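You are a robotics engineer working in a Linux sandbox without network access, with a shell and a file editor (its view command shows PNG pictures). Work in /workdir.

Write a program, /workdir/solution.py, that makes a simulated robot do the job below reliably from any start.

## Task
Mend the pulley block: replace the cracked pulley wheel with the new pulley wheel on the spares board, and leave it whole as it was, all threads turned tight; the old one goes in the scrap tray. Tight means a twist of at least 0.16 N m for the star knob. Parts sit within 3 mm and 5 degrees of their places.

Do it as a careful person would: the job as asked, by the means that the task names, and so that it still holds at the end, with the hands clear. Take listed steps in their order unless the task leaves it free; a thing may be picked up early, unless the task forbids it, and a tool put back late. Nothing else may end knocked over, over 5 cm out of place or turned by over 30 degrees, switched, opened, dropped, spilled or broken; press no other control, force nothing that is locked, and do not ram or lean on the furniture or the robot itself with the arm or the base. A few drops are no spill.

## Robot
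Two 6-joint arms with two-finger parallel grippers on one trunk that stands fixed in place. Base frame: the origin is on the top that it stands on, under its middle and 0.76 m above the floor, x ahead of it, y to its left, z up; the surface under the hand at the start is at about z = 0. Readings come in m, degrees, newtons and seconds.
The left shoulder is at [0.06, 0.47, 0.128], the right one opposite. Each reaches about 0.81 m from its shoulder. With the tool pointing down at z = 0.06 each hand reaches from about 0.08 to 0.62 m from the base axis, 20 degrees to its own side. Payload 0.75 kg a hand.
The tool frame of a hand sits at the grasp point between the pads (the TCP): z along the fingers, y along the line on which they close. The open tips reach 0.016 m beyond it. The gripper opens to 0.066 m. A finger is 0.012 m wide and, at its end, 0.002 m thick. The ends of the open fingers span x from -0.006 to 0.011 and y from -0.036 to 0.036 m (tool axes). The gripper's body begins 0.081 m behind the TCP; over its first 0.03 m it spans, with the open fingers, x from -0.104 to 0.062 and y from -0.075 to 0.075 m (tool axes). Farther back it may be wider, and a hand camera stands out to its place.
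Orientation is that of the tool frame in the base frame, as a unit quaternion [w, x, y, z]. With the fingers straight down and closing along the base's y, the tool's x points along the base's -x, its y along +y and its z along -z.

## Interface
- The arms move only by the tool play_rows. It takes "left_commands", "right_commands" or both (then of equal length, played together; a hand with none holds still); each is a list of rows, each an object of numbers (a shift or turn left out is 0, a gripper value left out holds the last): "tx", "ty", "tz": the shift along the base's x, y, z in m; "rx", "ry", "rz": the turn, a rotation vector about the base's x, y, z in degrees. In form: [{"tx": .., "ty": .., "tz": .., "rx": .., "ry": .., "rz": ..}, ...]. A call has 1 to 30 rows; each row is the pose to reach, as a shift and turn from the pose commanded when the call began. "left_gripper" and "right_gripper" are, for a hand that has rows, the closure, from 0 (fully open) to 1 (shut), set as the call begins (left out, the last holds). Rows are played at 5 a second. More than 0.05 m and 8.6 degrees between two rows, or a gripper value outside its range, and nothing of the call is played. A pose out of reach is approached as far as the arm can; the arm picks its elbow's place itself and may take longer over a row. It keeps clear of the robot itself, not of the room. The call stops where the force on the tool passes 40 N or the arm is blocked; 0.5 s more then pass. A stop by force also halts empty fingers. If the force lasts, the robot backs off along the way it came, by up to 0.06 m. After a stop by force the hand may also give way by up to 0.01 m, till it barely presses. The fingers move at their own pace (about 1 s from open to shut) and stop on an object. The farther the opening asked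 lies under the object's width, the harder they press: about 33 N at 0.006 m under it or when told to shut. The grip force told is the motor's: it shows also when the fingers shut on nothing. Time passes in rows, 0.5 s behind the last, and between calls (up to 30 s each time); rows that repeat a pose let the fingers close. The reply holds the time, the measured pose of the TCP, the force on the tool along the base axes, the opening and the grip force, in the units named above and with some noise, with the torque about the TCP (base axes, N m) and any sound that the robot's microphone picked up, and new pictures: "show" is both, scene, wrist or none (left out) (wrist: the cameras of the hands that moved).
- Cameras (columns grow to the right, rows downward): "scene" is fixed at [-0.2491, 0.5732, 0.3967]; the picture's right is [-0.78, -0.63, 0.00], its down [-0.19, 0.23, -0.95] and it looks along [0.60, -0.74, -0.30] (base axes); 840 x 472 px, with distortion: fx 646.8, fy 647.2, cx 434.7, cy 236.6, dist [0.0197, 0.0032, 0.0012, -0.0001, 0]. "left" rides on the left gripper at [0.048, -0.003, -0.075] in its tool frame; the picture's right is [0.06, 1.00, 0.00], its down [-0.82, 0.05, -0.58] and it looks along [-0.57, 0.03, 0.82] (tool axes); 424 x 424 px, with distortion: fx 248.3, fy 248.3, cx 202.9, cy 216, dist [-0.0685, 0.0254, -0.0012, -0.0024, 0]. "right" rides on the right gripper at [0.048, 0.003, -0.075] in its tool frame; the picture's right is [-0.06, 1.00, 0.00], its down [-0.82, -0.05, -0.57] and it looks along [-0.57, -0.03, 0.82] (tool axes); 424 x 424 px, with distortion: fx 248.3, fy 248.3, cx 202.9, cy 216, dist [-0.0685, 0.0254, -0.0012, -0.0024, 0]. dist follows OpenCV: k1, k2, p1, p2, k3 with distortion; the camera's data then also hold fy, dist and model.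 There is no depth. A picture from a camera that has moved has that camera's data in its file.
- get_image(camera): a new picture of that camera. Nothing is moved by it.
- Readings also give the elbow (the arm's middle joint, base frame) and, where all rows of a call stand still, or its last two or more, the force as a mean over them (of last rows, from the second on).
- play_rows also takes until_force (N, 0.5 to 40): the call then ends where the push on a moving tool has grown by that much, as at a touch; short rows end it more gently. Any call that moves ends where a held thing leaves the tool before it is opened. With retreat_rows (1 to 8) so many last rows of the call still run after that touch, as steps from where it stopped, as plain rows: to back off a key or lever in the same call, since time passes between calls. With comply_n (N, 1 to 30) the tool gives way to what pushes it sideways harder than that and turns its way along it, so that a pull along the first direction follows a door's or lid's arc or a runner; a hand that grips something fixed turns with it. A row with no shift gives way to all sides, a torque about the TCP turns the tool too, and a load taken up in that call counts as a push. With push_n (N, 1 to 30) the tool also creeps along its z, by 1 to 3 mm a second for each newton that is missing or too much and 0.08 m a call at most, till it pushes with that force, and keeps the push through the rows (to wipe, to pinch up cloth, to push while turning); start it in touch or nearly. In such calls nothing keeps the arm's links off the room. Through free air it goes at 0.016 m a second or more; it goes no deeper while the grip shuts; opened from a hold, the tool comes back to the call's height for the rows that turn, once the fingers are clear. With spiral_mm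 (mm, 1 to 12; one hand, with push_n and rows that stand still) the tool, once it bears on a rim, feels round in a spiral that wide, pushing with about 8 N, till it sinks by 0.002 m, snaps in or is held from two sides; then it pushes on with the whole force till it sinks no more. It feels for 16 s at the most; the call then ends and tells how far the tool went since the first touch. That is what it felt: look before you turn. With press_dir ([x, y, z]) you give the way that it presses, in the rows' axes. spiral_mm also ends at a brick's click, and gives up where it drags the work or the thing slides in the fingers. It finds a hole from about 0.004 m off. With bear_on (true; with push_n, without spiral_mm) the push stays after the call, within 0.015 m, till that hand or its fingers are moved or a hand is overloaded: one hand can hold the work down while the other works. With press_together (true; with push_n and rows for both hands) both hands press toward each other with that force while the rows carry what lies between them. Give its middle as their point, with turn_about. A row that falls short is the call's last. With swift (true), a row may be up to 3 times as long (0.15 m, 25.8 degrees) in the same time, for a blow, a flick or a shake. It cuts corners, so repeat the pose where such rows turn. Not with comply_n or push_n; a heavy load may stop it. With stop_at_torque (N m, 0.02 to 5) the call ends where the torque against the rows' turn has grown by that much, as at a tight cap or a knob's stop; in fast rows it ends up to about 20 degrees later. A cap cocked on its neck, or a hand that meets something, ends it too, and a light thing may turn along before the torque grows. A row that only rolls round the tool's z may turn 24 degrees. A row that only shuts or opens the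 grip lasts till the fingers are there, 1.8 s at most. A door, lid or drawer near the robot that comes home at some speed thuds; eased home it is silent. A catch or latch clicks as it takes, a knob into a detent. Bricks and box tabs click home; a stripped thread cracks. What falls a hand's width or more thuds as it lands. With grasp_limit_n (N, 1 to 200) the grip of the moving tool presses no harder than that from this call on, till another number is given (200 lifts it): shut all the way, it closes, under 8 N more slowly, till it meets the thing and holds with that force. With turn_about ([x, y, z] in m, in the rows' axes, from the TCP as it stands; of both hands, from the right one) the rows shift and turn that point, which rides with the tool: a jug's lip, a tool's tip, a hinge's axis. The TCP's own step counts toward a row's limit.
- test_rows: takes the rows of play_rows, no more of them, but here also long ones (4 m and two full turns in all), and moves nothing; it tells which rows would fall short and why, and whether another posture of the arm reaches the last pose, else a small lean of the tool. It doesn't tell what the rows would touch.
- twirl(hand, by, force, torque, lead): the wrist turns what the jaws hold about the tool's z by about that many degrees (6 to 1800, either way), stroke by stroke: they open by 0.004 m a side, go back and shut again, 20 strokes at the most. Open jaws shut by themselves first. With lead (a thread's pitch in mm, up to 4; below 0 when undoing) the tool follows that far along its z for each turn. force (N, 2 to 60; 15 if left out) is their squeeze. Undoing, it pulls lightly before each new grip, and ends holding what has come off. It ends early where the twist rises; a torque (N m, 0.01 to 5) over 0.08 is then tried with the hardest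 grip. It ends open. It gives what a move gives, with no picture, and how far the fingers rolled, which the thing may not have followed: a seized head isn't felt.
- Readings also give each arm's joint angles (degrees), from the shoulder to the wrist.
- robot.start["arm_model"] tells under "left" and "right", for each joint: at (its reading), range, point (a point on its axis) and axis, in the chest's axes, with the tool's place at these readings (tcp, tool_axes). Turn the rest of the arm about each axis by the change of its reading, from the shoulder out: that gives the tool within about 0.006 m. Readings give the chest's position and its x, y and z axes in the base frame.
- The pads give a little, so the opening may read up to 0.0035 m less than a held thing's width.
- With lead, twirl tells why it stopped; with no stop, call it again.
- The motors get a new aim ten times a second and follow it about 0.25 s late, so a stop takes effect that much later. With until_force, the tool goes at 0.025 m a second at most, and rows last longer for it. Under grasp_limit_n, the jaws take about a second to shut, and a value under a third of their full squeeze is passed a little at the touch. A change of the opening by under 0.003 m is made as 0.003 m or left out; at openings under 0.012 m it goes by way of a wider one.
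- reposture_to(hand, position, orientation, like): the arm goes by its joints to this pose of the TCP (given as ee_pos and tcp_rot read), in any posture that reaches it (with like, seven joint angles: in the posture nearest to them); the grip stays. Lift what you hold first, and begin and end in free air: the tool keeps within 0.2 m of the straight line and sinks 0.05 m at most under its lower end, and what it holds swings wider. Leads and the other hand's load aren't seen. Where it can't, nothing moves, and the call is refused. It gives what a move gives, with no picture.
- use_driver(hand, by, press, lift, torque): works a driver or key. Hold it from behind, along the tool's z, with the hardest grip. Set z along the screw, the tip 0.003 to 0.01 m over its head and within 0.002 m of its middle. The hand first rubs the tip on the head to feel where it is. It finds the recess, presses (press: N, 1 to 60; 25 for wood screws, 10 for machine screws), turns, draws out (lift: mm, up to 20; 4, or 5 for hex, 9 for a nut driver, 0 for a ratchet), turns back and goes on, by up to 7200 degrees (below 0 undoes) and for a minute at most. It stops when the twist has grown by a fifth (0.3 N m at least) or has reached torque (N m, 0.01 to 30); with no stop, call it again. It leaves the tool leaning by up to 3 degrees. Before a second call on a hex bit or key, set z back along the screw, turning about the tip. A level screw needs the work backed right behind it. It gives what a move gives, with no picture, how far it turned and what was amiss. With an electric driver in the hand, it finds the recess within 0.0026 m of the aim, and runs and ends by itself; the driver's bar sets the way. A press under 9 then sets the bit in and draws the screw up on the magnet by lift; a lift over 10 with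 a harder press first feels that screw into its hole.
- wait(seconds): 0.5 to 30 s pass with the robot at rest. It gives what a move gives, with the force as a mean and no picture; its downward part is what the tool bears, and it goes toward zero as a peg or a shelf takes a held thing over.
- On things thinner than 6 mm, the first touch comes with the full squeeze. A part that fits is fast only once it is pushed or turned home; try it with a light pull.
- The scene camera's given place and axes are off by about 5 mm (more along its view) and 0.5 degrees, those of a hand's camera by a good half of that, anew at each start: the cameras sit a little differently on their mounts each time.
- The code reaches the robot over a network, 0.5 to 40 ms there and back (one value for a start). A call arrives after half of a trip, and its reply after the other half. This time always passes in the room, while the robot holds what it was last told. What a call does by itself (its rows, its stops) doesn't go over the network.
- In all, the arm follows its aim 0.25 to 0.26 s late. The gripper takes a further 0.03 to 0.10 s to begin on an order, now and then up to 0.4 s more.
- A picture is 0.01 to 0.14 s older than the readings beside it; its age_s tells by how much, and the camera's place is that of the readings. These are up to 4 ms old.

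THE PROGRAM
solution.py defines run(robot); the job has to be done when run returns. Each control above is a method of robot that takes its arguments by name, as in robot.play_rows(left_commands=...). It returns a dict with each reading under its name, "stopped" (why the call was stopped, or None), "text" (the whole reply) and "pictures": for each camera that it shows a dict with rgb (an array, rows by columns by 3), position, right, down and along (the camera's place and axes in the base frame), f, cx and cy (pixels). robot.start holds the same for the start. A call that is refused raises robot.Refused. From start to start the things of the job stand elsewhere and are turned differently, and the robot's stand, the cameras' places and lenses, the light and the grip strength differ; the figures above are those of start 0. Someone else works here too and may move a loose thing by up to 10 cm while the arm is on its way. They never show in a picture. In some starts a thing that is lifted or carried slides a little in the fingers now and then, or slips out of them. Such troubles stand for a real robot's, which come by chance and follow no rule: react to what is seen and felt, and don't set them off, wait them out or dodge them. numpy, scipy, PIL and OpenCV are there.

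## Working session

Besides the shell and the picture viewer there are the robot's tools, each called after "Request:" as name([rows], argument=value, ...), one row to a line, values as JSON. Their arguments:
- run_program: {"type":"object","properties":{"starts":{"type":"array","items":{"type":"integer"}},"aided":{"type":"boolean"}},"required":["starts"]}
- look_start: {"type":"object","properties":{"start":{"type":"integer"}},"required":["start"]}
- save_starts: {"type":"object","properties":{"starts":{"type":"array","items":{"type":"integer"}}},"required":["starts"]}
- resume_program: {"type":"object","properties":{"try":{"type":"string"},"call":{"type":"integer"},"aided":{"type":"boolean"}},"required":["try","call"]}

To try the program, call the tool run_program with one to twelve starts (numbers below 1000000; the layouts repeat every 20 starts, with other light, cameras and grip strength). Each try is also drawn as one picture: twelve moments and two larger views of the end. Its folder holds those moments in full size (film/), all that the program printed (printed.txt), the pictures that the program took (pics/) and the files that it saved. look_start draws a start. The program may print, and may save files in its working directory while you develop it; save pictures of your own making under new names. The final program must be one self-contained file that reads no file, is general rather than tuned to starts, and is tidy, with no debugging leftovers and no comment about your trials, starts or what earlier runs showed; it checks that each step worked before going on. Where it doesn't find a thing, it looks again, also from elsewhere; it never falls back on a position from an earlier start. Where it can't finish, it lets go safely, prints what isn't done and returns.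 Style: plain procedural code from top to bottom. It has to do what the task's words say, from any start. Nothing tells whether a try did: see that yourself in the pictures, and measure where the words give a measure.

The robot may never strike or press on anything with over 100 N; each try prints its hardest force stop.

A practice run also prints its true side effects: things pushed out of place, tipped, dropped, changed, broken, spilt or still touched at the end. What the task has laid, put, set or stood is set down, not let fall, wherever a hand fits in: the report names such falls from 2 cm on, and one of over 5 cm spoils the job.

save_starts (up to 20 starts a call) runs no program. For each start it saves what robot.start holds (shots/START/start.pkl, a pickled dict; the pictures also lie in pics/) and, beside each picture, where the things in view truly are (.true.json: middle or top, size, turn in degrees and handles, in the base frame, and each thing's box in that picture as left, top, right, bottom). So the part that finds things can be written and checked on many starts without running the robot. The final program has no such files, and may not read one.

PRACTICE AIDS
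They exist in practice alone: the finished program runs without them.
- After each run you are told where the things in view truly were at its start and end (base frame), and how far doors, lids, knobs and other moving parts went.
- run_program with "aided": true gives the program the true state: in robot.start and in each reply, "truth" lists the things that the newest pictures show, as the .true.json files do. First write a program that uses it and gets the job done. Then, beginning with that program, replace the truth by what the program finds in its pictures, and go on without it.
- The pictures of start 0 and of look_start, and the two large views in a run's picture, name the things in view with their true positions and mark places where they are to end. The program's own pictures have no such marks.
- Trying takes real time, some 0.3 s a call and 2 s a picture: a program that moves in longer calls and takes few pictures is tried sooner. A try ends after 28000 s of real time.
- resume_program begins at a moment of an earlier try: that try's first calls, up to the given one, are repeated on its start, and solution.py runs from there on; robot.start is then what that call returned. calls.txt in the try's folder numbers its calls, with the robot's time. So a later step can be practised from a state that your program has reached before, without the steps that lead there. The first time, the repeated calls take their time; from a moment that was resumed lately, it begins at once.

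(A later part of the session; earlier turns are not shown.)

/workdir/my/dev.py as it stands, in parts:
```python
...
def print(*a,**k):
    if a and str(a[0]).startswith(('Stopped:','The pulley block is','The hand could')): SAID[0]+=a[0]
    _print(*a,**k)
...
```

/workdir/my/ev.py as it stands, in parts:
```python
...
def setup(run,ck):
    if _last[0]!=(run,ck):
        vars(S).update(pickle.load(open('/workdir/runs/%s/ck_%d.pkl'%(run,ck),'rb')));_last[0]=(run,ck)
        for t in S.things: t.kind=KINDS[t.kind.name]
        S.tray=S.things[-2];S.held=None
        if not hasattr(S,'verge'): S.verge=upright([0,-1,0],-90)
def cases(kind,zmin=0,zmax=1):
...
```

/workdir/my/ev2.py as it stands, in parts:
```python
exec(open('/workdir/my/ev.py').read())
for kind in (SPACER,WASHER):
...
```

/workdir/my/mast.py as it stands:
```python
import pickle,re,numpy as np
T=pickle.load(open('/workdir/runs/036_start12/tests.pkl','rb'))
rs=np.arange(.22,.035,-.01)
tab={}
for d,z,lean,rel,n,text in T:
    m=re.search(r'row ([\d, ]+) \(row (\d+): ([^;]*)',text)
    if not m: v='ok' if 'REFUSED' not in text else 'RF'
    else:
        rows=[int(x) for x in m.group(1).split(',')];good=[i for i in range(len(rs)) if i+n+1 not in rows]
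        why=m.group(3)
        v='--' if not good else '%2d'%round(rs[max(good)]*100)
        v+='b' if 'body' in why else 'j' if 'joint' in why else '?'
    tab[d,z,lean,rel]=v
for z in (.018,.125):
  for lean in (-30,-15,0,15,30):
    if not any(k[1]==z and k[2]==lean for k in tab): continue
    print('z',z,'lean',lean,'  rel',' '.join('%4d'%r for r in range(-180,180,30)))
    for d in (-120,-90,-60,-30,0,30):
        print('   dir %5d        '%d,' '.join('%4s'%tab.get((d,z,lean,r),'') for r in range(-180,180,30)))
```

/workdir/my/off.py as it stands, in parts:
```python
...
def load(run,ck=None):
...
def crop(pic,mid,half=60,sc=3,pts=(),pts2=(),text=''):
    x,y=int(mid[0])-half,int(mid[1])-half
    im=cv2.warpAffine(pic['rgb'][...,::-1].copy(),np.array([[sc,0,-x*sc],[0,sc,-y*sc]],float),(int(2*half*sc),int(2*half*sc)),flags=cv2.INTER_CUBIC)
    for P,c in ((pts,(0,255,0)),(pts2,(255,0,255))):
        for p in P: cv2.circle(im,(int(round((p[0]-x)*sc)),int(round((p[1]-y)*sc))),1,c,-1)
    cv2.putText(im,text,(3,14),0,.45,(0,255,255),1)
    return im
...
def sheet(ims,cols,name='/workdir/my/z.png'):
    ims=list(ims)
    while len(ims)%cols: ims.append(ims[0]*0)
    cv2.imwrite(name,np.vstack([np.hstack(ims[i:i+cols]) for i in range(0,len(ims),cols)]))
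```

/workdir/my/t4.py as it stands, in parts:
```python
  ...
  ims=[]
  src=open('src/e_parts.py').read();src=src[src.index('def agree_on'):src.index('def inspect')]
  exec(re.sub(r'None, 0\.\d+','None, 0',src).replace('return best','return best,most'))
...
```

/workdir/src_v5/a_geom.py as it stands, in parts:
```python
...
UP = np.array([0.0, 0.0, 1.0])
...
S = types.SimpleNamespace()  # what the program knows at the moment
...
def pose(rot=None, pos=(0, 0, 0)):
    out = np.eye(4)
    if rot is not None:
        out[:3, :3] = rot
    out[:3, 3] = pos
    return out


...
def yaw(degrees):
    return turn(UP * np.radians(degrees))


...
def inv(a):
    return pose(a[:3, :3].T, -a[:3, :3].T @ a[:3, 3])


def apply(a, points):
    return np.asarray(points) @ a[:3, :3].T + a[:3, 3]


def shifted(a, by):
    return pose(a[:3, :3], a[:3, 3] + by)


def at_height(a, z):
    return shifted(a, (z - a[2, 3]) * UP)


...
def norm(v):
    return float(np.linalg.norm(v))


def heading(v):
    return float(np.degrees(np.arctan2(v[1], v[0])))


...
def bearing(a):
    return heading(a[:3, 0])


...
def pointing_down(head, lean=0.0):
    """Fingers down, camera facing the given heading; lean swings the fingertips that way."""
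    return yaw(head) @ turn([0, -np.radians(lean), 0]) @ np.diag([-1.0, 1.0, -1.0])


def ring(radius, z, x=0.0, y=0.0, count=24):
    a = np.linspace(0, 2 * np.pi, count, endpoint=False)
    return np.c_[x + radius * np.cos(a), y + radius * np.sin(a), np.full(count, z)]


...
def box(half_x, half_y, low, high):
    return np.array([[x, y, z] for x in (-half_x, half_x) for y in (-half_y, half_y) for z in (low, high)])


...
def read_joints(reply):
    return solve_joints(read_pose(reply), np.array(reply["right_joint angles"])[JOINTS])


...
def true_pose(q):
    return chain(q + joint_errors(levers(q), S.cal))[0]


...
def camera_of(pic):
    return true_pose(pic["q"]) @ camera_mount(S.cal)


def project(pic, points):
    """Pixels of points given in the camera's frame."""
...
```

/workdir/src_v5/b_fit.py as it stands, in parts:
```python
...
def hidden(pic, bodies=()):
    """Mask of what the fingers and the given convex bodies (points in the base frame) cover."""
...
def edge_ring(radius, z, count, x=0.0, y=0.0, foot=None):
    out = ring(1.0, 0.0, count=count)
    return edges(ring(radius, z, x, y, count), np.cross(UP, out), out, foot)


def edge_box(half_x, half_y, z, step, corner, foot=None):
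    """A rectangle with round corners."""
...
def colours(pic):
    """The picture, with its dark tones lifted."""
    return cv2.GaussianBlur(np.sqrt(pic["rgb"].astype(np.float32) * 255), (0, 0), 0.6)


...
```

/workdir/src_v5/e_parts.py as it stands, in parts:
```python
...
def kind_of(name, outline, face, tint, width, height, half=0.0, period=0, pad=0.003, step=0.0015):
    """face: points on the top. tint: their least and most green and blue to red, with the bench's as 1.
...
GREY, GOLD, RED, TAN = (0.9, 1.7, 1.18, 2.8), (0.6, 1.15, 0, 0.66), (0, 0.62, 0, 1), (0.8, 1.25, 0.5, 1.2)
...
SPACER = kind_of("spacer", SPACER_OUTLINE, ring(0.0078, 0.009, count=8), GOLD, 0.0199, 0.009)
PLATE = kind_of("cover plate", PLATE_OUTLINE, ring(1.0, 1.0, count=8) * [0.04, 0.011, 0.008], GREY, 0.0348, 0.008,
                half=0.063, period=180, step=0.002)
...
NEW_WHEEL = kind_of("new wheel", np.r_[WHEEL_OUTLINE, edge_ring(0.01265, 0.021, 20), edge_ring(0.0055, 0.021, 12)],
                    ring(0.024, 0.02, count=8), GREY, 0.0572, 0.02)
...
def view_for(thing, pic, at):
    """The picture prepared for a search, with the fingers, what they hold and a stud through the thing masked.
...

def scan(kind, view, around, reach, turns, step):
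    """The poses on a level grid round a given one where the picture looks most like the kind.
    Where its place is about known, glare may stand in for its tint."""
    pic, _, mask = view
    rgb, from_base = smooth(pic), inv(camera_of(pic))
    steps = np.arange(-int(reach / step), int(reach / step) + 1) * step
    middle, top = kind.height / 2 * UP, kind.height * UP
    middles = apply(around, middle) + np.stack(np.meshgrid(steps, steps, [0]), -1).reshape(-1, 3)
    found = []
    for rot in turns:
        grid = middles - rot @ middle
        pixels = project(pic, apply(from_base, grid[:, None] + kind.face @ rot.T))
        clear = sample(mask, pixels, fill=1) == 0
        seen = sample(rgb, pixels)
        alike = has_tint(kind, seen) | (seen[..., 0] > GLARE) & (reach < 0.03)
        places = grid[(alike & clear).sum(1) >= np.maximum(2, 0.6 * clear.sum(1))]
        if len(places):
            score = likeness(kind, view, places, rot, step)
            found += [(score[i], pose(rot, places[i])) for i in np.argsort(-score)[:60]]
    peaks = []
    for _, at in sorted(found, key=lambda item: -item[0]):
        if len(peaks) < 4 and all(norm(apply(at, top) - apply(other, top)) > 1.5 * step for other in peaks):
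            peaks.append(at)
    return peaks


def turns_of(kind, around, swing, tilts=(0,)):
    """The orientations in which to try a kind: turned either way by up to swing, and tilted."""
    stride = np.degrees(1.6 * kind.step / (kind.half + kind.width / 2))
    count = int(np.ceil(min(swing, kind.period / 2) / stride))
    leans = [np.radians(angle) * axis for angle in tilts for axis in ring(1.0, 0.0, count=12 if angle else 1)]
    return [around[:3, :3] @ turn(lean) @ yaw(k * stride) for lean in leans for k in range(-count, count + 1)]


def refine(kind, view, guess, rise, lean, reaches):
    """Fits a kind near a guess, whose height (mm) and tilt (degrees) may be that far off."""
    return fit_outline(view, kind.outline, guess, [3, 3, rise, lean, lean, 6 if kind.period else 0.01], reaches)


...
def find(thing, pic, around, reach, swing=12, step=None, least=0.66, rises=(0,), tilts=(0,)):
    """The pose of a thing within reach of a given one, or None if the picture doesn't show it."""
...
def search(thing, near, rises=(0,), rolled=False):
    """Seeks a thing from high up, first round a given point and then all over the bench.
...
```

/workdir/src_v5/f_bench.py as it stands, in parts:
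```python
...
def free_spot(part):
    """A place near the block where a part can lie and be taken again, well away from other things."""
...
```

```bash
cd /workdir && cat > my/ev3.py <<'E'
exec(open('/workdir/my/ev.py').read())
import inspect as I
src=open('src/e_parts.py').read();a=src.index('def scan(');b=src.index('def turns_of')
scan0=scan
exec(src[a:b].replace('(reach < 0.03)','True').replace('def scan','def scan1'))
kind=SPACER;res={0:[],1:[]};rng=np.random.default_rng(0)
for i,(run,n,pic,at,th,z) in enumerate(cases(kind,.13)):
    if z<.2 and i%4: continue
    around=shifted(at,np.r_[rng.uniform(-.06,.06,2),0]);line_=[]
    for v,f in ((0,scan0),(1,scan1)):
        scan=f;t=time.time()
        r=find(th,pic,around,.2,180,1.6*kind.step,.4)
        o='none' if r is None else 'hit' if norm(r[:2,3]-at[:2,3])<.025 else 'FALSE'
        res[v].append((z>.2,o,time.time()-t));line_.append(o+('' if o!='FALSE' else str((r[:3,3]*1000).round())))
    if line_!=['hit','hit']: print(run,n,'%.2f'%z,'dist %.2f'%norm(camera_of(pic)[:3,3]-at[:3,3]),line_)
import collections
for v in res: print(v,collections.Counter(r[:2] for r in res[v]),np.mean([r[2] for r in res[v]]))
E
time python3 my/ev3.py
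```

```text
026_start110 288 0.25 dist 0.33 ['none', 'hit']
026_start110 353 0.25 dist 0.33 ['FALSE[303.  92.   0.]', 'hit']
032_start119 277 0.25 dist 0.33 ['none', 'hit']
032_start119 285 0.15 dist 0.23 ['none', 'hit']
032_start119 287 0.25 dist 0.35 ['none', 'hit']
032_start126 312 0.15 dist 0.38 ['FALSE[ 271. -146.    0.]', 'FALSE[ 271. -146.    0.]']
035_start119 340 0.25 dist 0.36 ['none', 'hit']
035_start119 342 0.25 dist 0.35 ['none', 'hit']
035_start127 325 0.15 dist 0.26 ['FALSE[ 236. -287.    4.]', 'hit']
035_start132 358 0.25 dist 0.34 ['FALSE[ 189. -105.    0.]', 'hit']
035_start137 372 0.25 dist 0.36 ['FALSE[332. -85.   0.]', 'hit']
035_start137 374 0.25 dist 0.34 ['FALSE[154. 144.  -0.]', 'hit']
0 Counter({(np.False_, 'hit'): 36, (np.True_, 'hit'): 20, (np.True_, 'none'): 5, (np.True_, 'FALSE'): 4, (np.False_, 'FALSE'): 2, (np.False_, 'none'): 1}) 0.21061968102174647
1 Counter({(np.False_, 'hit'): 38, (np.True_, 'hit'): 29, (np.False_, 'FALSE'): 1}) 0.27396296753602867
real	0m36.202s
user	0m34.632s
sys	0m1.762s
```

```bash
cd /workdir && cat > my/peg.py <<'E'
exec(open('/workdir/my/ev.py').read())
import os,json
seen={}
for run in sorted(r for r in os.listdir('runs') if r[:3] in ('026','032','035')):
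    cks=sorted(int(f.split('ck_')[1][:-4]) for f in glob.glob('runs/'+run+'/ck_*.pkl'))
    if cks: seen[int(run.split('start')[1])%20]=(run,cks[0])
for lay,(run,ck) in sorted(seen.items()):
    setup(run,ck)
    st=pickle.load(open('shots/%d/start.pkl'%(1000+lay),'rb'))
    T={}
    for f in glob.glob('shots/%d/pics/*.true.json'%(1000+lay)):
        j=json.load(open(f));j=j['things'] if isinstance(j,dict) else j
        for x in j: T.setdefault(x['name'],[]).append(x)
    b=T['spares board'][0];w=min(T['pulley wheel'],key=lambda x:x['centre'][1])
    d=np.array(b['centre'][:2])-w['centre'][:2];h=bearing(S.verge)+180
    loc=yaw(-h)[:2,:2]@d
    parks=[]
    for th in S.things[:6]:
        if th.kind is not PLATE: th.at=free_spot(th)
        parks.append(np.round(th.at[:2,3]*100).astype(int).tolist())
    print(lay,'block',S.block[:2,3].round(2),'peg',(loc*1000).round(),parks)
E
python3 my/peg.py
```

```text
0 block [ 0.22 -0.07] peg [ 32. -28.] [[31, -3], [32, -9], [18, -22], [8, -13], [13, -11], [9, -18]]
1 block [ 0.23 -0.16] peg [ 10. -42.] [[29, -26], [31, -20], [25, -31], [10, -24], [14, -12], [8, -13]]
2 block [ 0.2  -0.08] peg [-63.   5.] [[29, -9], [30, -2], [28, -19], [25, -23], [10, -15], [29, -14]]
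3 block [ 0.17 -0.08] peg [-16. -72.] [[9, -13], [13, -19], [17, -23], [22, -25], [27, -5], [7, -18]]
4 block [ 0.38 -0.18] peg [40. 25.] [[28, -7], [23, -15], [22, -21], [23, -9], [28, -19], [22, -26]]
5 block [ 0.32 -0.18] peg [46. 55.] [[26, -5], [19, -7], [17, -17], [21, -29], [22, -18], [18, -13]]
6 block [ 0.27 -0.11] peg [-32. -78.] [[18, -1], [11, -14], [12, -20], [13, -8], [18, -14], [20, -25]]
7 block [ 0.26 -0.23] peg [ 70. -16.] [[20, -11], [34, -30], [14, -13], [12, -18], [16, -23], [10, -23]]
8 block [ 0.2  -0.08] peg [ 23. -33.] [[16, 1], [19, -22], [6, -15], [13, -23], [28, -13], [8, -20]]
9 block [ 0.26 -0.07] peg [32. 32.] [[29, -21], [16, -19], [23, -23], [12, -15], [19, -14], [8, -13]]
10 block [ 0.32 -0.16] peg [ 50. -15.] [[23, -25], [25, 0], [18, -21], [17, -12], [23, -12], [17, -7]]
11 block [ 0.28 -0.15] peg [-57.  28.] [[28, -29], [13, -23], [32, -25], [16, -6], [18, -11], [12, -10]]
12 block [ 0.21 -0.16] peg [-31. -23.] [[28, -8], [25, -2], [27, -32], [7, -20], [12, -19], [18, -29]]
13 block [ 0.24 -0.11] peg [ 35. -10.] [[28, -19], [8, -16], [33, -16], [11, -22], [15, -5], [15, 2]]
14 block [ 0.32 -0.18] peg [68.  1.] [[28, -3], [18, -26], [18, -13], [20, -9], [23, -14], [23, -4]]
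15 block [ 0.3 -0.1] peg [32. 13.] [[19, -22], [16, -3], [15, -17], [14, -9], [21, -7], [19, 1]]
16 block [ 0.29 -0.12] peg [35. 45.] [[17, 0], [14, -15], [17, -21], [23, -23], [19, -12], [12, -9]]
17 block [ 0.32 -0.13] peg [53.  0.] [[20, -23], [17, -15], [17, -9], [15, -20], [23, -11], [15, -4]]
18 block [ 0.26 -0.3 ] peg [58. 49.] [[12, -22], [15, -16], [34, -35], [26, -14], [18, -24], [10, -17]]
19 block [ 0.22 -0.08] peg [-42. -34.] [[29, -1], [24, -25], [32, -6], [9, -15], [15, -15], [11, -20]]
```

```bash
cd /workdir && grep -n -i -E "new wheel|stop" runs/035_start132/printed.txt | head -40; python3 - <<'E'
exec(open('/workdir/my/off.py').read())
P,log=load('035_start132',None)
print(bearing(S.verge),S.verge[:3,3])
for n,name,k,r in log:
    if r.get('stopped') and n>280: print(n,r['stopped'],true_pose(read_joints(r))[:3,3],heading(-true_pose(read_joints(r))[:3,0]))
E
ls runs/035_start132
```

```text
6:34 > search(new wheel, [ 0.24 -0.43  0.  ], [..])
7: 36 find(new wheel, pic, <[ 243.2 -430.6    0. ] y0 t0.0>, 0.2, 180, 0.0024, 0.4, [..], [..]) -> <[ 238.2 -447.1   10. ] y0 t0.0> 79 0.73 true-est [-5.2 -9.9 -1. ] yaw -66.0 tilt 0
8: 38 find(new wheel, pic, <[ 238.2 -447.1   10. ] y0 t0.0>, 0.02, 12) -> <[ 239.3 -447.6    9.9] y0 t0.0> 106 0.98 true-est [-6.3 -9.4 -0.9] yaw -66.0 tilt 0
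280:299 > put_on(new wheel)
283: 301 > take(new wheel, 96.37, -10)
284:  301 > locate(new wheel)
285:   303 find(new wheel, pic, <[ 239.3 -447.6    9.9] y0 t0.0>, 0.02, 12) -> <[ 239.3 -447.6    9.7] y0 t0.1> 105 0.97 true-est [-6.3 -9.4 -0.7] yaw -66.0 tilt 0
286:  303 choose_grasp(new wheel, 96.37, -10) -> [..] 36 -10
287:  303 > try_to_take(new wheel, 36.37, -10)
290:   307 find(new wheel, pic, <[ 239.3 -447.6    9.7] y0 t0.1>, 0.01) -> <[ 239.2 -447.9    9.4] y-0 t0.1> 103 0.95 true-est [-6.2 -9.1 -0.4] yaw -66.0 tilt 0
292:     312 STOPPED stopped in row 13 (right hand): the force on the tool passed its limit at 43 N (the readings are from after the stop); the commanded pose is now the measured one
296:  315 find(new wheel, pic, <[ 240.7 -447.    28.2] y36 t0.7>, 0.008, 6) -> <[ 241.1 -446.8   28.2] y36 t0.7> 93 0.93 true-est [-6.  -9.1 -0.2] yaw -66.0 tilt 1
297: 315 check_hold(new wheel) -> pic <[ 0.7 -0.  26.9] y-180 t170.4>
298: 315 > park(new wheel)
299:  315 free_spot(new wheel) -> <[  25. -150.    0.] y120 t0.0> 
300:   318 find(new wheel, pic, <[  26.1 -152.2   32.7] y120 t0.3>, 0.008, 6) -> <[  26.1 -152.1   32.7] y120 t0.2> 89 0.89 true-est [ 0.9 -3.9  1.3] yaw 19.0 tilt 0
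301:  318 check_hold(new wheel) -> pic <[ 0.7 -0.  26.9] y-180 t170.3>
302:  318 > lower(new wheel, <[  22.2 -145.6   26.4] y-60 t170.3>, 0)
306:  322 > locate(new wheel)
307:   324 find(new wheel, pic, <[  25.1 -149.4   -0. ] y120 t0.0>, 0.02, 12) -> <[  24.7 -149.3   -0.4] y120 t0.0> 108 1.00 true-est [ 1.3 -4.7  0.4] yaw 18.0 tilt 0
308: 324 > take(new wheel)
309:  324 > locate(new wheel)
310:   326 find(new wheel, pic, <[  24.7 -149.3   -0.4] y120 t0.0>, 0.02, 12) -> <[  24.6 -149.3   -0.7] y120 t0.0> 108 1.00 true-est [ 1.4 -4.7  0.7] yaw 18.0 tilt 0
311:  326 choose_grasp(new wheel, 119.9, 0) -> [..] 120 0
312:  326 > try_to_take(new wheel, 119.9, 0)
315:   330 find(new wheel, pic, <[  24.6 -149.3   -0.7] y120 t0.0>, 0.01) -> <[  24.7 -149.5   -1.5] y120 t0.1> 103 0.95 true-est [ 1.3 -4.5  1.5] yaw 18.0 tilt 0
320:  340 find(new wheel, pic, <[  24.5 -149.6   12.5] y120 t0.1>, 0.008, 6) -> <[  24.6 -149.6   12.4] y120 t0.1> 83 0.85 true-est [ 0.4 -4.4  1.6] yaw 18.0 tilt 0
321: 340 check_hold(new wheel) -> pic <[ 2.6 -0.2 20.8] y-180 t179.6>
322: 340 > fit_on(new wheel)
323:  340 > line_up(new wheel, 0, 0)
324:    342 find(new wheel, pic, <[ 231.9 -210.1   86.9] y120 t0.6>, 0.008, 6) -> <[ 231.9 -210.2   86.9] y120 t0.6> 80 0.82 true-est [-0.9 -8.9  0.1] yaw 18.0 tilt 1
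325:   342 check_hold(new wheel) -> pic <[ 2.7 -0.2 20.7] y-180 t179.6>
331:   350 find(new wheel, pic, <[ 232.6 -209.5   20.8] y120 t0.1>, 0.008, 6) -> <[ 232.6 -209.6   20.8] y120 t0.2> 60 0.85 true-est [-1.6 -8.4  0.2] yaw 18.0 tilt 0
332:  350 check_hold(new wheel) -> pic <[ 2.7 -0.1 20.6] y180 t179.7>
361:Stopped: the arm is blocked. Not done: put on the spacer, put on the cover plate, put on the washer, put on the washer, screw on the star knob, screw on the star knob, throw out the cracked wheel.
365:done Stopped: the arm is blocked. Not done: put on the spacer, put on the cover plate, put on the washer, put on the washer, screw on the star knob, screw 
-84.81420442204029 [ 0.24 -0.45  0.01]
312 stopped in row 13 (right hand): the force on the tool passed its limit at 43 N (the readings are from after the stop); the commanded pose is now the measured one [ 0.24 -0.44  0.04] 35.08280348700655
calls.txt
ck_113.pkl
ck_191.pkl
ck_211.pkl
ck_231.pkl
ck_253.pkl
ck_273.pkl
ck_299.pkl
ck_352.pkl
ck_38.pkl
film
film.png
log.pkl
pics
printed.txt
solution.py
```

```bash
cd /workdir && cat > my/peg2.py <<'E'
exec(open('/workdir/my/ev.py').read())
import os,json,re
seen={}
for run in sorted(r for r in os.listdir('runs') if r[:3] in ('026','032','035')):
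    cks=sorted(int(f.split('ck_')[1][:-4]) for f in glob.glob('runs/'+run+'/ck_*.pkl'))
    if cks: seen[run]=cks[0]
ims=[];keep=[]
for run,ck in seen.items():
    P,log=load(run,ck);pic=P[max(n for n in P if n<=ck)];at=S.things[-1].at
    T=pic['reply']['truth'];T=T['things'] if isinstance(T,dict) else T
    b=[x for x in T if x['name']=='spares board'][0];w=min([x for x in T if x['name']=='pulley wheel'],key=lambda x:x['centre'][1])
    d=np.array(b['centre'])-w['centre'];peg=at[:3,3]*[1,1,0]+d*[1,1,0]
    px=project(pic,apply(inv(camera_of(pic)),peg+[[0,0,.01],[0,0,.022]]))
    m=re.search(r'choose_grasp\(new wheel.*\] (\S+) (\S+)',open('runs/'+run+'/printed.txt').read())
    loc=(yaw(-float(m.group(1)))@d)[:2]*1000 if m else None
    print(run,int(run.split('start')[1])%20,b['size'],m and m.groups(),loc is not None and loc.round())
    ims.append(crop(pic,px[0],20,4,px,text=run[-3:]));keep.append((run,ck,{k:v for k,v in pic.items() if k!='reply'},peg))
sheet(ims,9);pickle.dump(keep,open('/tmp/peg.pkl','wb'))
E
python3 my/peg2.py
```

```text
026_start103 3 [0.12, 0.12, 0.022] ('69', '-10') [ 21. -71.]
026_start104 4 [0.12, 0.12, 0.022] ('90', '-10') [41. 24.]
026_start105 5 [0.12, 0.12, 0.022] ('102', '-10') [46. 56.]
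026_start106 6 [0.12, 0.12, 0.022] ('75', '-10') [-35. -78.]
026_start107 7 [0.12, 0.12, 0.022] ('100', '-10') [ 69. -19.]
026_start108 8 [0.12, 0.12, 0.022] ('62', '-10') [ 36. -17.]
026_start109 9 [0.12, 0.12, 0.022] ('103', '-10') [32. 32.]
026_start110 10 [0.12, 0.12, 0.022] ('87', '-10') [52. -1.]
026_start111 11 [0.12, 0.12, 0.022] ('101', '-10') [-56.  29.]
026_start112 12 [0.12, 0.12, 0.022] ('36', '-10') [  3. -40.]
026_start113 13 [0.12, 0.12, 0.022] ('92', '-10') [ 35. -10.]
026_start114 14 [0.12, 0.12, 0.022] ('46', '-10') [59. 34.]
032_start115 15 [0.12, 0.12, 0.022] ('92', '-10') [32. 13.]
032_start116 16 [0.12, 0.12, 0.022] ('96', '-10') [37. 44.]
032_start117 17 [0.12, 0.12, 0.022] ('82', '-10') [53. -1.]
032_start118 18 [0.12, 0.12, 0.022] ('102', '-10') [60. 47.]
032_start119 19 [0.12, 0.12, 0.022] None False
032_start120 0 [0.12, 0.12, 0.022] ('101', '-10') [ 31. -28.]
032_start121 1 [0.12, 0.12, 0.022] ('98', '-10') [ 10. -43.]
032_start122 2 [0.12, 0.12, 0.022] ('115', '-10') [-63.   9.]
032_start123 3 [0.12, 0.12, 0.022] ('70', '-10') [ 21. -71.]
032_start124 4 [0.12, 0.12, 0.022] ('89', '-10') [41. 25.]
032_start125 5 [0.12, 0.12, 0.022] ('102', '-10') [46. 55.]
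032_start126 6 [0.12, 0.12, 0.022] ('74', '-10') [-34. -78.]
035_start119 19 [0.12, 0.12, 0.022] ('92', '-10') [-42. -34.]
035_start127 7 [0.12, 0.12, 0.022] ('100', '-10') [ 69. -19.]
035_start128 8 [0.12, 0.12, 0.022] ('62', '-10') [ 36. -17.]
035_start129 9 [0.12, 0.12, 0.022] ('104', '-10') [32. 31.]
035_start131 11 [0.12, 0.12, 0.022] ('101', '-10') [-56.  29.]
035_start132 12 [0.12, 0.12, 0.022] ('36', '-10') [  4. -39.]
035_start133 13 [0.12, 0.12, 0.022] ('91', '-10') [ 36. -10.]
035_start134 14 [0.12, 0.12, 0.022] ('46', '-10') [59. 34.]
035_start135 15 [0.12, 0.12, 0.022] ('93', '-10') [33. 12.]
035_start136 16 [0.12, 0.12, 0.022] ('95', '-10') [36. 45.]
035_start137 17 [0.12, 0.12, 0.022] ('82', '-10') [53. -1.]
```

View /workdir/my/z.png

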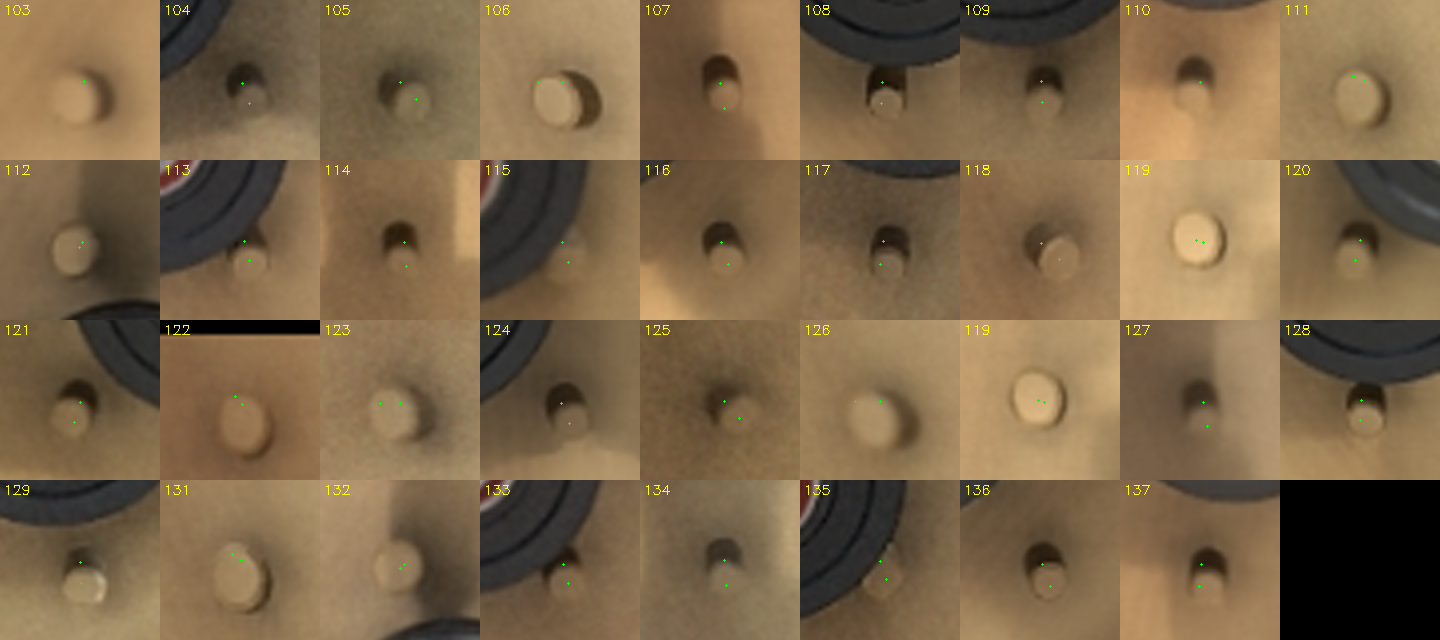

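```bash
cd /workdir && cat > my/peg3.py <<'E'
exec(open('/workdir/my/ev.py').read())
K=pickle.load(open('/tmp/peg.pkl','rb'))
for name,o in (('a',np.r_[edge_ring(.0041,.012,16,foot=0),edge_ring(.0041,.012,16)]),('b',edge_ring(.0041,.012,24))):
  PEG=kind_of("peg",o,ring(.002,.012,count=4),TAN,.008,.012,step=.001)
  print(name)
  for run,ck,pic,peg in K:
    setup(run,ck);w=S.things[-1].at;th=types.SimpleNamespace(kind=PEG);t=time.time()
    view=view_for(th,pic,w)
    fits=[refine(PEG,view,a,.5,.3,(4,3,2,2)) for a in scan(PEG,view,w,.05,[np.eye(3)],PEG.step)]
    b=max(fits,key=lambda f:f.good,default=None);d=np.abs(peg[:2]-w[:2,3]).max()
    print(run[-3:],'%2d'%(norm(peg[:2]-w[:2,3])*1000),'-' if b is None else '%.2f %s'%(b.share,'hit' if norm(b.at[:2,3]-peg[:2])<.006 else 'F%d'%(norm(b.at[:2,3]-w[:2,3])*1000)),end=' | ')
  print(time.time()-t)
E
python3 my/peg3.py
```

```text
a
103 74 0.62 F7 | 104 47 0.53 F3 | 105 72 0.59 F3 | 106 85 0.56 F8 | 107 71 0.81 F1 | 108 40 0.72 F0 | 109 44 0.53 F3 | 110 52 0.66 F1 | 111 63 0.56 F11 | 112 39 0.59 F3 | 113 36 0.59 F0 | 114 67 0.69 F2 | 115 34 0.56 F1 | 116 57 0.56 F0 | 117 52 0.62 F3 | 118 75 0.62 F3 | 119 53 0.44 F3 | 120 42 0.69 F1 | 121 44 0.56 F3 | 122 63 0.56 F9 | 123 74 0.75 F30 | 124 47 0.56 F3 | 125 71 0.62 F1 | 126 85 0.59 F7 | 119 53 0.59 F0 | 127 71 0.75 F1 | 128 40 0.78 F0 | 129 44 0.81 F0 | 131 63 0.56 F9 | 132 38 0.59 F3 | 133 37 0.53 F3 | 134 67 0.72 F3 | 135 34 0.69 F0 | 136 57 0.53 F10 | 137 52 0.53 F3 | 0.12325167655944824
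b
103 74 0.54 F6 | 104 47 0.58 F7 | 105 72 0.58 F3 | 106 85 0.54 F6 | 107 71 0.67 F3 | 108 40 0.75 F6 | 109 44 0.54 F7 | 110 52 0.62 F1 | 111 63 0.54 F8 | 112 39 0.62 F7 | 113 36 0.62 F6 | 114 67 0.83 F2 | 115 34 0.50 F2 | 116 57 0.62 F7 | 117 52 0.62 F7 | 118 75 0.67 F3 | 119 53 0.50 F2 | 120 42 0.58 F1 | 121 44 0.67 F7 | 122 63 0.67 F8 | 123 74 0.54 F5 | 124 47 0.67 F8 | 125 71 0.54 F1 | 126 85 0.54 F6 | 119 53 0.62 F7 | 127 71 0.92 F1 | 128 40 0.75 F0 | 129 44 0.83 F0 | 131 63 0.67 F10 | 132 38 0.50 F2 | 133 37 0.62 F7 | 134 67 0.83 F3 | 135 34 0.62 F0 | 136 57 0.62 F8 | 137 52 0.71 F11 | 0.11444902420043945
```

```bash
cd /workdir && sed -i 's/view=view_for(th,pic,w)/view=pic,colours(pic),hidden(pic,[apply(w,NEW_WHEEL.body)])/' my/peg3.py && python3 my/peg3.py
```

```text
a
103 74 0.66 F39 | 104 47 0.75 hit | 105 72 0.50 F40 | 106 85 0.62 F46 | 107 71 0.45 F35 | 108 40 0.75 F35 | 109 44 0.57 hit | 110 52 0.53 F46 | 111 63 0.66 F37 | 112 39 0.56 F37 | 113 36 0.69 F57 | 114 67 0.53 F37 | 115 34 0.62 F38 | 116 57 0.62 hit | 117 52 0.56 F64 | 118 75 0.31 F51 | 119 53 0.75 F48 | 120 42 0.66 F45 | 121 44 1.00 hit | 122 63 0.47 F50 | 123 74 0.61 F33 | 124 47 0.72 hit | 125 71 0.50 F35 | 126 85 0.62 F48 | 119 53 0.62 F48 | 127 71 0.71 F32 | 128 40 0.73 F35 | 129 44 0.75 hit | 131 63 0.44 F48 | 132 38 0.56 F36 | 133 37 0.69 F57 | 134 67 0.56 F58 | 135 34 0.56 F35 | 136 57 0.75 hit | 137 52 0.66 hit | 0.09437298774719238
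b
103 74 0.67 F34 | 104 47 0.75 hit | 105 72 0.54 F47 | 106 85 0.54 F49 | 107 71 0.50 F46 | 108 40 0.78 F34 | 109 44 0.75 hit | 110 52 0.71 hit | 111 63 0.58 F49 | 112 39 0.62 hit | 113 36 0.67 F57 | 114 67 0.54 F38 | 115 34 0.54 F35 | 116 57 0.67 hit | 117 52 0.71 F62 | 118 75 0.42 F35 | 119 53 0.58 F45 | 120 42 0.58 F45 | 121 44 0.96 hit | 122 63 0.54 F50 | 123 74 0.71 F38 | 124 47 0.75 hit | 125 71 0.50 F40 | 126 85 0.54 F48 | 119 53 0.62 F45 | 127 71 0.50 F35 | 128 40 0.72 F35 | 129 44 0.92 hit | 131 63 0.46 F59 | 132 38 0.50 F37 | 133 37 0.71 F57 | 134 67 0.67 F58 | 135 34 0.58 F35 | 136 57 0.67 F51 | 137 52 0.67 hit | 0.11986184120178223
```

```bash
cd /workdir && cat > my/peg4.py <<'E'
exec(open('/workdir/my/ev.py').read())
K=pickle.load(open('/tmp/peg.pkl','rb'));ims=[]
for name,o in (('foot',edge_box(.06,.06,.01,.007,.002,foot=0)),('top',edge_box(.06,.06,.01,.007,.002))):
  B=kind_of("b",o,ring(.045,.01,count=12),TAN,.12,.01,period=90,step=.002)
  print(name)
  for run,ck,pic,peg in K:
    setup(run,ck);w=S.things[-1].at;th=types.SimpleNamespace(kind=B);t=time.time()
    view=pic,colours(pic),hidden(pic,[apply(w,NEW_WHEEL.body)]);w0=at_height(w,0)
    fits=[refine(B,view,a,.5,.3,(4,3,2,2)) for a in scan(B,view,w0,.05,turns_of(B,w0,45),B.step)]
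    b=max(fits,key=lambda f:f.good,default=None);d=np.abs(peg[:2]-w[:2,3]).max()
    print(run[-3:],'%2d'%(norm(peg[:2]-w[:2,3])*1000),'-' if b is None else '%.2f %s'%(b.share,'hit' if norm(b.at[:2,3]-peg[:2])<.006 else 'F%d'%(norm(b.at[:2,3]-w[:2,3])*1000)),end=' | ')
  print(time.time()-t)
E
python3 my/peg4.py
```

```text
foot
103 74 0.44 F48 | 104 47 0.65 hit | 105 72 0.41 F62 | 106 85 0.22 F50 | 107 71 0.38 F51 | 108 40 0.58 hit | 109 44 0.67 hit | 110 52 0.49 hit | 111 63 0.71 F52 | 112 39 0.74 hit | 113 36 0.63 hit | 114 67 0.35 F42 | 115 34 0.83 hit | 116 57 0.79 hit | 117 52 0.57 hit | 118 75 0.31 F72 | 119 53 0.35 F44 | 120 42 0.64 hit | 121 44 0.62 hit | 122 63 0.59 F46 | 123 74 0.46 F38 | 124 47 0.75 hit | 125 71 0.48 F58 | 126 85 0.31 F39 | 119 53 0.35 F44 | 127 71 0.31 F5 | 128 40 0.56 hit | 129 44 0.81 hit | 131 63 0.66 F52 | 132 38 0.76 hit | 133 37 0.61 hit | 134 67 0.40 F37 | 135 34 0.66 hit | 136 57 0.76 hit | 137 52 0.37 F51 | 1.447035551071167
top
103 74 0.44 F48 | 104 47 0.71 hit | 105 72 0.39 F57 | 106 85 0.21 F59 | 107 71 0.38 F51 | 108 40 0.58 hit | 109 44 0.77 hit | 110 52 0.52 hit | 111 63 0.71 F52 | 112 39 0.74 hit | 113 36 0.58 hit | 114 67 0.35 F42 | 115 34 0.84 hit | 116 57 0.78 hit | 117 52 0.31 F51 | 118 75 0.37 F67 | 119 53 0.35 F35 | 120 42 0.80 hit | 121 44 0.62 hit | 122 63 0.59 F46 | 123 74 0.45 F38 | 124 47 0.72 hit | 125 71 0.48 F57 | 126 85 0.26 F64 | 119 53 0.32 F35 | 127 71 0.31 F5 | 128 40 0.57 hit | 129 44 0.96 hit | 131 63 0.66 F52 | 132 38 0.76 hit | 133 37 0.56 hit | 134 67 0.40 F37 | 135 34 0.73 hit | 136 57 0.77 hit | 137 52 0.37 F51 | 0.503511905670166
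```

```bash
cd /workdir && cat my/ed.py my/dev.py | head -120; cat > my/mast2.py <<'E'
exec(open('/workdir/my/mast.py').read().split('for z in')[0])
exec(open('/workdir/my/off.py').read())
HAND_BODY = np.r_[ring(0.05, -0.09, count=8), box(0.025, 0.075, -0.085, -0.085)[::2], [[-0.104, 0, -0.09]]]
def from_trunk(at):
    points = apply(at, HAND_BODY)
    return (np.linalg.norm(points[:, :2], axis=1) - np.where(points[:, 2] < 0.135, 0.048, 0.032)).min()
for z in (.018,.125):
  for lean in (-30,-15,0,15,30):
    if not any(k[1]==z and k[2]==lean for k in tab): continue
    print('z',z,'lean',lean)
    for d in (-120,-90,-60,-30,0):
        o=[]
        for rel in range(-180,180,30):
            v=tab.get((d,z,lean,rel),'')
            if not v[:2].strip().isdigit(): o.append('');continue
            m=next((r+.01 for r in rs if from_trunk(pose(pointing_down(d+180+rel,lean),yaw(d)[:,0]*r+z*UP))<0),.04)
            o.append('%+d'%round(m*100-int(v[:2])))
        print('   dir %5d '%d,' '.join('%4s'%x for x in o))
E
python3 my/mast2.py
```

```text
def sub(f,a,b):
    s=open('/workdir/src/'+f).read();assert s.count(a)==1,(f,a,s.count(a));open('/workdir/src/'+f,'w').write(s.replace(a,b))
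def between(f,a,b,new):
    s=open('/workdir/src/'+f).read();i=s.index(a);j=s.index(b,i) if b else len(s);open('/workdir/src/'+f,'w').write(s[:i]+new+s[j:])


# dev helpers, appended after the program's source
import pickle, glob, time, os, copy, functools, traceback
np.set_printoptions(precision=2,suppress=True,linewidth=200)
KINDS={k.name:k for k in (KNOB,WASHER,SPACER,PLATE,OLD_WHEEL,NEW_WHEEL,TRAY,BASE)}
class Rec:
    def __init__(s,robot): s.r=robot;s.start=robot.start;s.Refused=robot.Refused;s.log=[];s.n=0
    def __getattr__(s,name):
        f=getattr(s.r,name)
        def g(**k):
            r=f(**k);s.n+=1;s.log.append((s.n,name,k,r))
            if r.get('stopped'): print(' '*DEPTH[0],s.n,'STOPPED',r['stopped'])
            for l in r['text'].split('\n'):
                if l and not l.startswith(('left_','right_','chest','time','right joints','left joints','truth','stops so','stopped')): print(' '*DEPTH[0],s.n,'TEXT',l[:150])
            return r
        return g
def truth(name,r=None):
    t=(r or S.reply).get('truth',[]);t=t['things'] if isinstance(t,dict) else t
    return [(x['centre'],x['yaw'],x['tilt']) for x in t if x['name']==name]
def checkpoint(tag):
    d={k:v for k,v in vars(S).items() if k not in ('robot','pics')};d['calls']=S.robot.n
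    pickle.dump(d,open('ck_%s.pkl'%tag,'wb'))
def restore(robot,path):
    d=pickle.load(open('/workdir/runs/'+path,'rb'));robot.n=d.pop('calls');vars(S).update(d);S.robot=robot;S.pics=[]
    for t in S.things: t.kind=KINDS[t.kind.name];t.fell=getattr(t,'fell',False)
    S.tray=S.things[-2]
    if not hasattr(S,'verge'): n=S.things[-1].at if S.things[-1].at is not None and S.things[-1].at[1,3]<S.block[1,3]-.15 else shifted(S.block,[0,-.3,0]);S.verge=upright(n[:3,3],heading(n[:3,3]-S.block[:3,3]))
def state():
    h=inv(S.block)@hand() if S.block is not None else hand();r=S.reply
    return 'hand %s h%.0f z%s q7 %.0f gap %.1f F%s M%s'%(np.round(h[:3,3]*1000,1),heading(-h[:3,0]),np.round(np.degrees(h[:2,2]),1),S.q[5],1000*opening(),r['right_ft_force'],r['right_moment'])
def st(tag=''): print(S.robot.n,tag,state())
def extra():
    print('   >>',[l for l in S.reply['text'].split('\n') if not l.startswith(('left','right_','chest','time','right joints'))])
def short(v):
    if isinstance(v,np.ndarray) and v.shape==(4,4): return '<%s y%.0f t%.1f>'%(np.round(v[:3,3]*1000,1),bearing(v),tilt(v))
    if isinstance(v,types.SimpleNamespace):
        if hasattr(v,'kind'): return v.kind.name
        if hasattr(v,'share'): return 'fit(%d %.2f %s)'%(v.good,v.share,short(v.at))
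        return getattr(v,'name','ns')
    if isinstance(v,dict): return 'pic'
    if isinstance(v,(float,np.floating)): return '%.4g'%v
    if isinstance(v,(list,tuple)): return '[..]'
    return str(v)
DEPTH=[0];TRUE={'star knob':'star knob','washer':'nylon washer','spacer':'brass spacer','cover plate':'cover plate','cracked wheel':'cracked pulley wheel','new wheel':'pulley wheel','scrap tray':'scrap tray'}
def trace(name,enter=False,after=None):
    f=globals()[name]
    def g(*a,**k):
        text='%s(%s)'%(name,', '.join(map(short,a)))
        if enter: print(' '*DEPTH[0]+'%d > %s'%(S.robot.n if hasattr(S,'robot') else 0,text))
        if enter=='ck' and hasattr(S,'robot'): checkpoint('%d'%S.robot.n)
        DEPTH[0]+=1
        try: r=f(*a,**k)
        finally: DEPTH[0]-=1
        if not enter or after: print(' '*DEPTH[0]+'%d %s -> %s %s'%(S.robot.n,name if enter else text,short(r),after(r,*a) if after else ''))
        return r
    g.__name__=name;globals()[name]=g
SAID=['']
_print=print
def print(*a,**k):
    if a and str(a[0]).startswith(('Stopped:','The pulley block is','The hand could')): SAID[0]+=a[0]
    _print(*a,**k)
FITS=[];OUT=['done']
_refine=refine
def refine(*a):
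    f=_refine(*a);FITS.append(f);return f
def after_find(r,thing,*a):
    fs=[f for f in FITS if r is not None and f.at is r] or sorted(FITS,key=lambda f:-f.good)[:1];del FITS[:]
    out=' '.join('%d %.2f'%(f.good,f.share) for f in fs)
    t=truth(TRUE[thing.kind.name])
    if t and r is not None:
        c=apply(r,[0,0,thing.kind.height/2]);b=min(t,key=lambda x:norm(c-x[0]));out+=' true-est %s yaw %s tilt %s'%(np.round((b[0]-c)*1000,1),b[1],b[2])
    return out
def after_inspect(r,thing,*a):
    del FITS[:];t=truth(TRUE[thing.kind.name])
    if r is None or not t: return str(t)
    c=apply(r,[0,0,thing.kind.height/2]);b=min(t,key=lambda x:norm(c-x[0]));return 'true-est %s tilt %s'%(np.round((b[0]-c)*1000,1),b[2])
def after_block(r,*a):
    t=truth('pulley bracket');return short(S.block)+(' true %s'%(t[0],) if t else '')
def setup_trace():
    for n in ('take_off','throw_out','put_on','screw_on','find_dropped'): trace(n,'ck')
    for n in ('screw_home','take','park','fit_on','unscrew','start_thread','scrap','search','locate','try_to_take','sight_block','line_up','grip_knob','lower','drag_clear','sweep_base','lay_flat','take_anew','put_down_blindly'): trace(n,True)
    trace('find',after=after_find);trace('inspect',after=after_inspect);trace('track_block',after=after_block)
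    trace('survey_block',after=lambda r:'%d views cal %s fingers %s lag %s '%(len(S.views),S.cal,S.finger_view is not None,S.lag)+after_block(r))
    trace('check_hold',after=lambda r,p:short(p.hold))
    for n in ('creep','grip','settle','turn_knob','comes_off'): trace(n,after=lambda *a:state())
    trace('release',after=lambda r:' '.join('%.1f'%(1000*t.seat[2,3]) for t in S.things[:2]));trace('choose_grasp',after=lambda r,*a:'%.0f %.0f'%r);trace('free_spot');trace('cracked_side')
real_run=run
def run(robot):
    robot=Rec(robot);setup_trace();t=time.time()
    try: experiment(robot)
    except Exception as e: print(traceback.format_exc()[-1200:]);OUT[0]=repr(e)
    finally:
        pickle.dump((robot.start,robot.log),open('log.pkl','wb'));print(' '*3000+'\n'+OUT[0],SAID[0][:150]);print('calls',robot.n,'real %.0f'%(time.time()-t),'sim',S.reply['time_s'])
z 0.018 lean -30
   dir  -120              -3   +1   +2   +2   +0   -1   +2   +1   -3     
   dir   -90         -3   -3   +1   +2   +2   +0   +1   +2   +1          
   dir   -60    +0   -3   -3   +1   +2   +2   +0   +2   +2               
   dir   -30    +0   -3   -3   +1   +2   +2   +0   +2             -3   -3
   dir     0    +0   -3   -3   +1   +2   +2   +0             +1   -3   -3
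z 0.018 lean -15
   dir  -120                   +2   +2   +3   +1   +1   +2   +2   +0     
   dir   -90         -1   +0   +2   +2   +3   +2   +1   +2   +2          
   dir   -60    +2   -1   +0   +2   +2   +3   +1   +2   +2               
   dir   -30    +2   -1   +0   +2   +2   +3   +1   +3                  -1
   dir     0    +3   -1   +0   +2   +2   +3   +2                  +0   -1
z 0.018 lean 0
   dir  -120                   +1   +2   +2   +2   -2   +2   +1   +2     
   dir   -90              +2   +1   +2   +2   +3   -2   +2   +1          
   dir   -60    +1   +2   +2   +1   +2   +2   +3   -1   +2               
   dir   -30    +1   +2   +2   +1   +2   +2   +4   +1                  +2
   dir     0    +1   +2   +2   +1   +2   +2   +4                  +2   +2
z 0.018 lean 15
   dir  -120                   +2   +0   +2   +2   -1   +0   +2          
   dir   -90              +2   +2   +0   +2   +3   +0   +0               
   dir   -60    +0   +3   +2   +2   +0   +3   +4   +1                    
   dir   -30    +0   +3   +2   +2   +0   +3   +5                       +3
   dir     0    +0   +3   +2   +2   +0   +3                       +2   +3
z 0.018 lean 30
   dir  -120                   +1   -3   +0   +1   +0   -3   +1          
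   dir   -90              +2   +1   -3   +0   +2   +0   -3               
   dir   -60    +1   +2   +2   +1   -3   +0   +3   +0                    
   dir   -30    +1   +2   +2   +1   -3   +0   +3                       +2
   dir     0    +1   +2   +2   +1   -3   +0                       +2   +2
z 0.125 lean 0
   dir  -120                   -1   +0   -2   +0   -7   +0   -1   +0     
   dir   -90              +5   +2   +2   +0   +9   -5   +2   +2          
   dir   -60         +2   +6   +3   +3   +2   +5   -2   +6               
   dir   -30         +3   +6   +4   +5        +5   +0                    
   dir     0    +4        +5   +4   +5        +6                  +5     
z 0.125 lean 30
   dir  -120                   -2   -5   +2        +0   -3   +2          
   dir   -90              +2   +0   -3                  -1               
   dir   -60    +3   +2   +3   +2   -2                                   
   dir   -30    +3   +4   +4   +3   -1                                 +4
   dir     0    +4   +5   +5   +4   -1                            +5   +4
```

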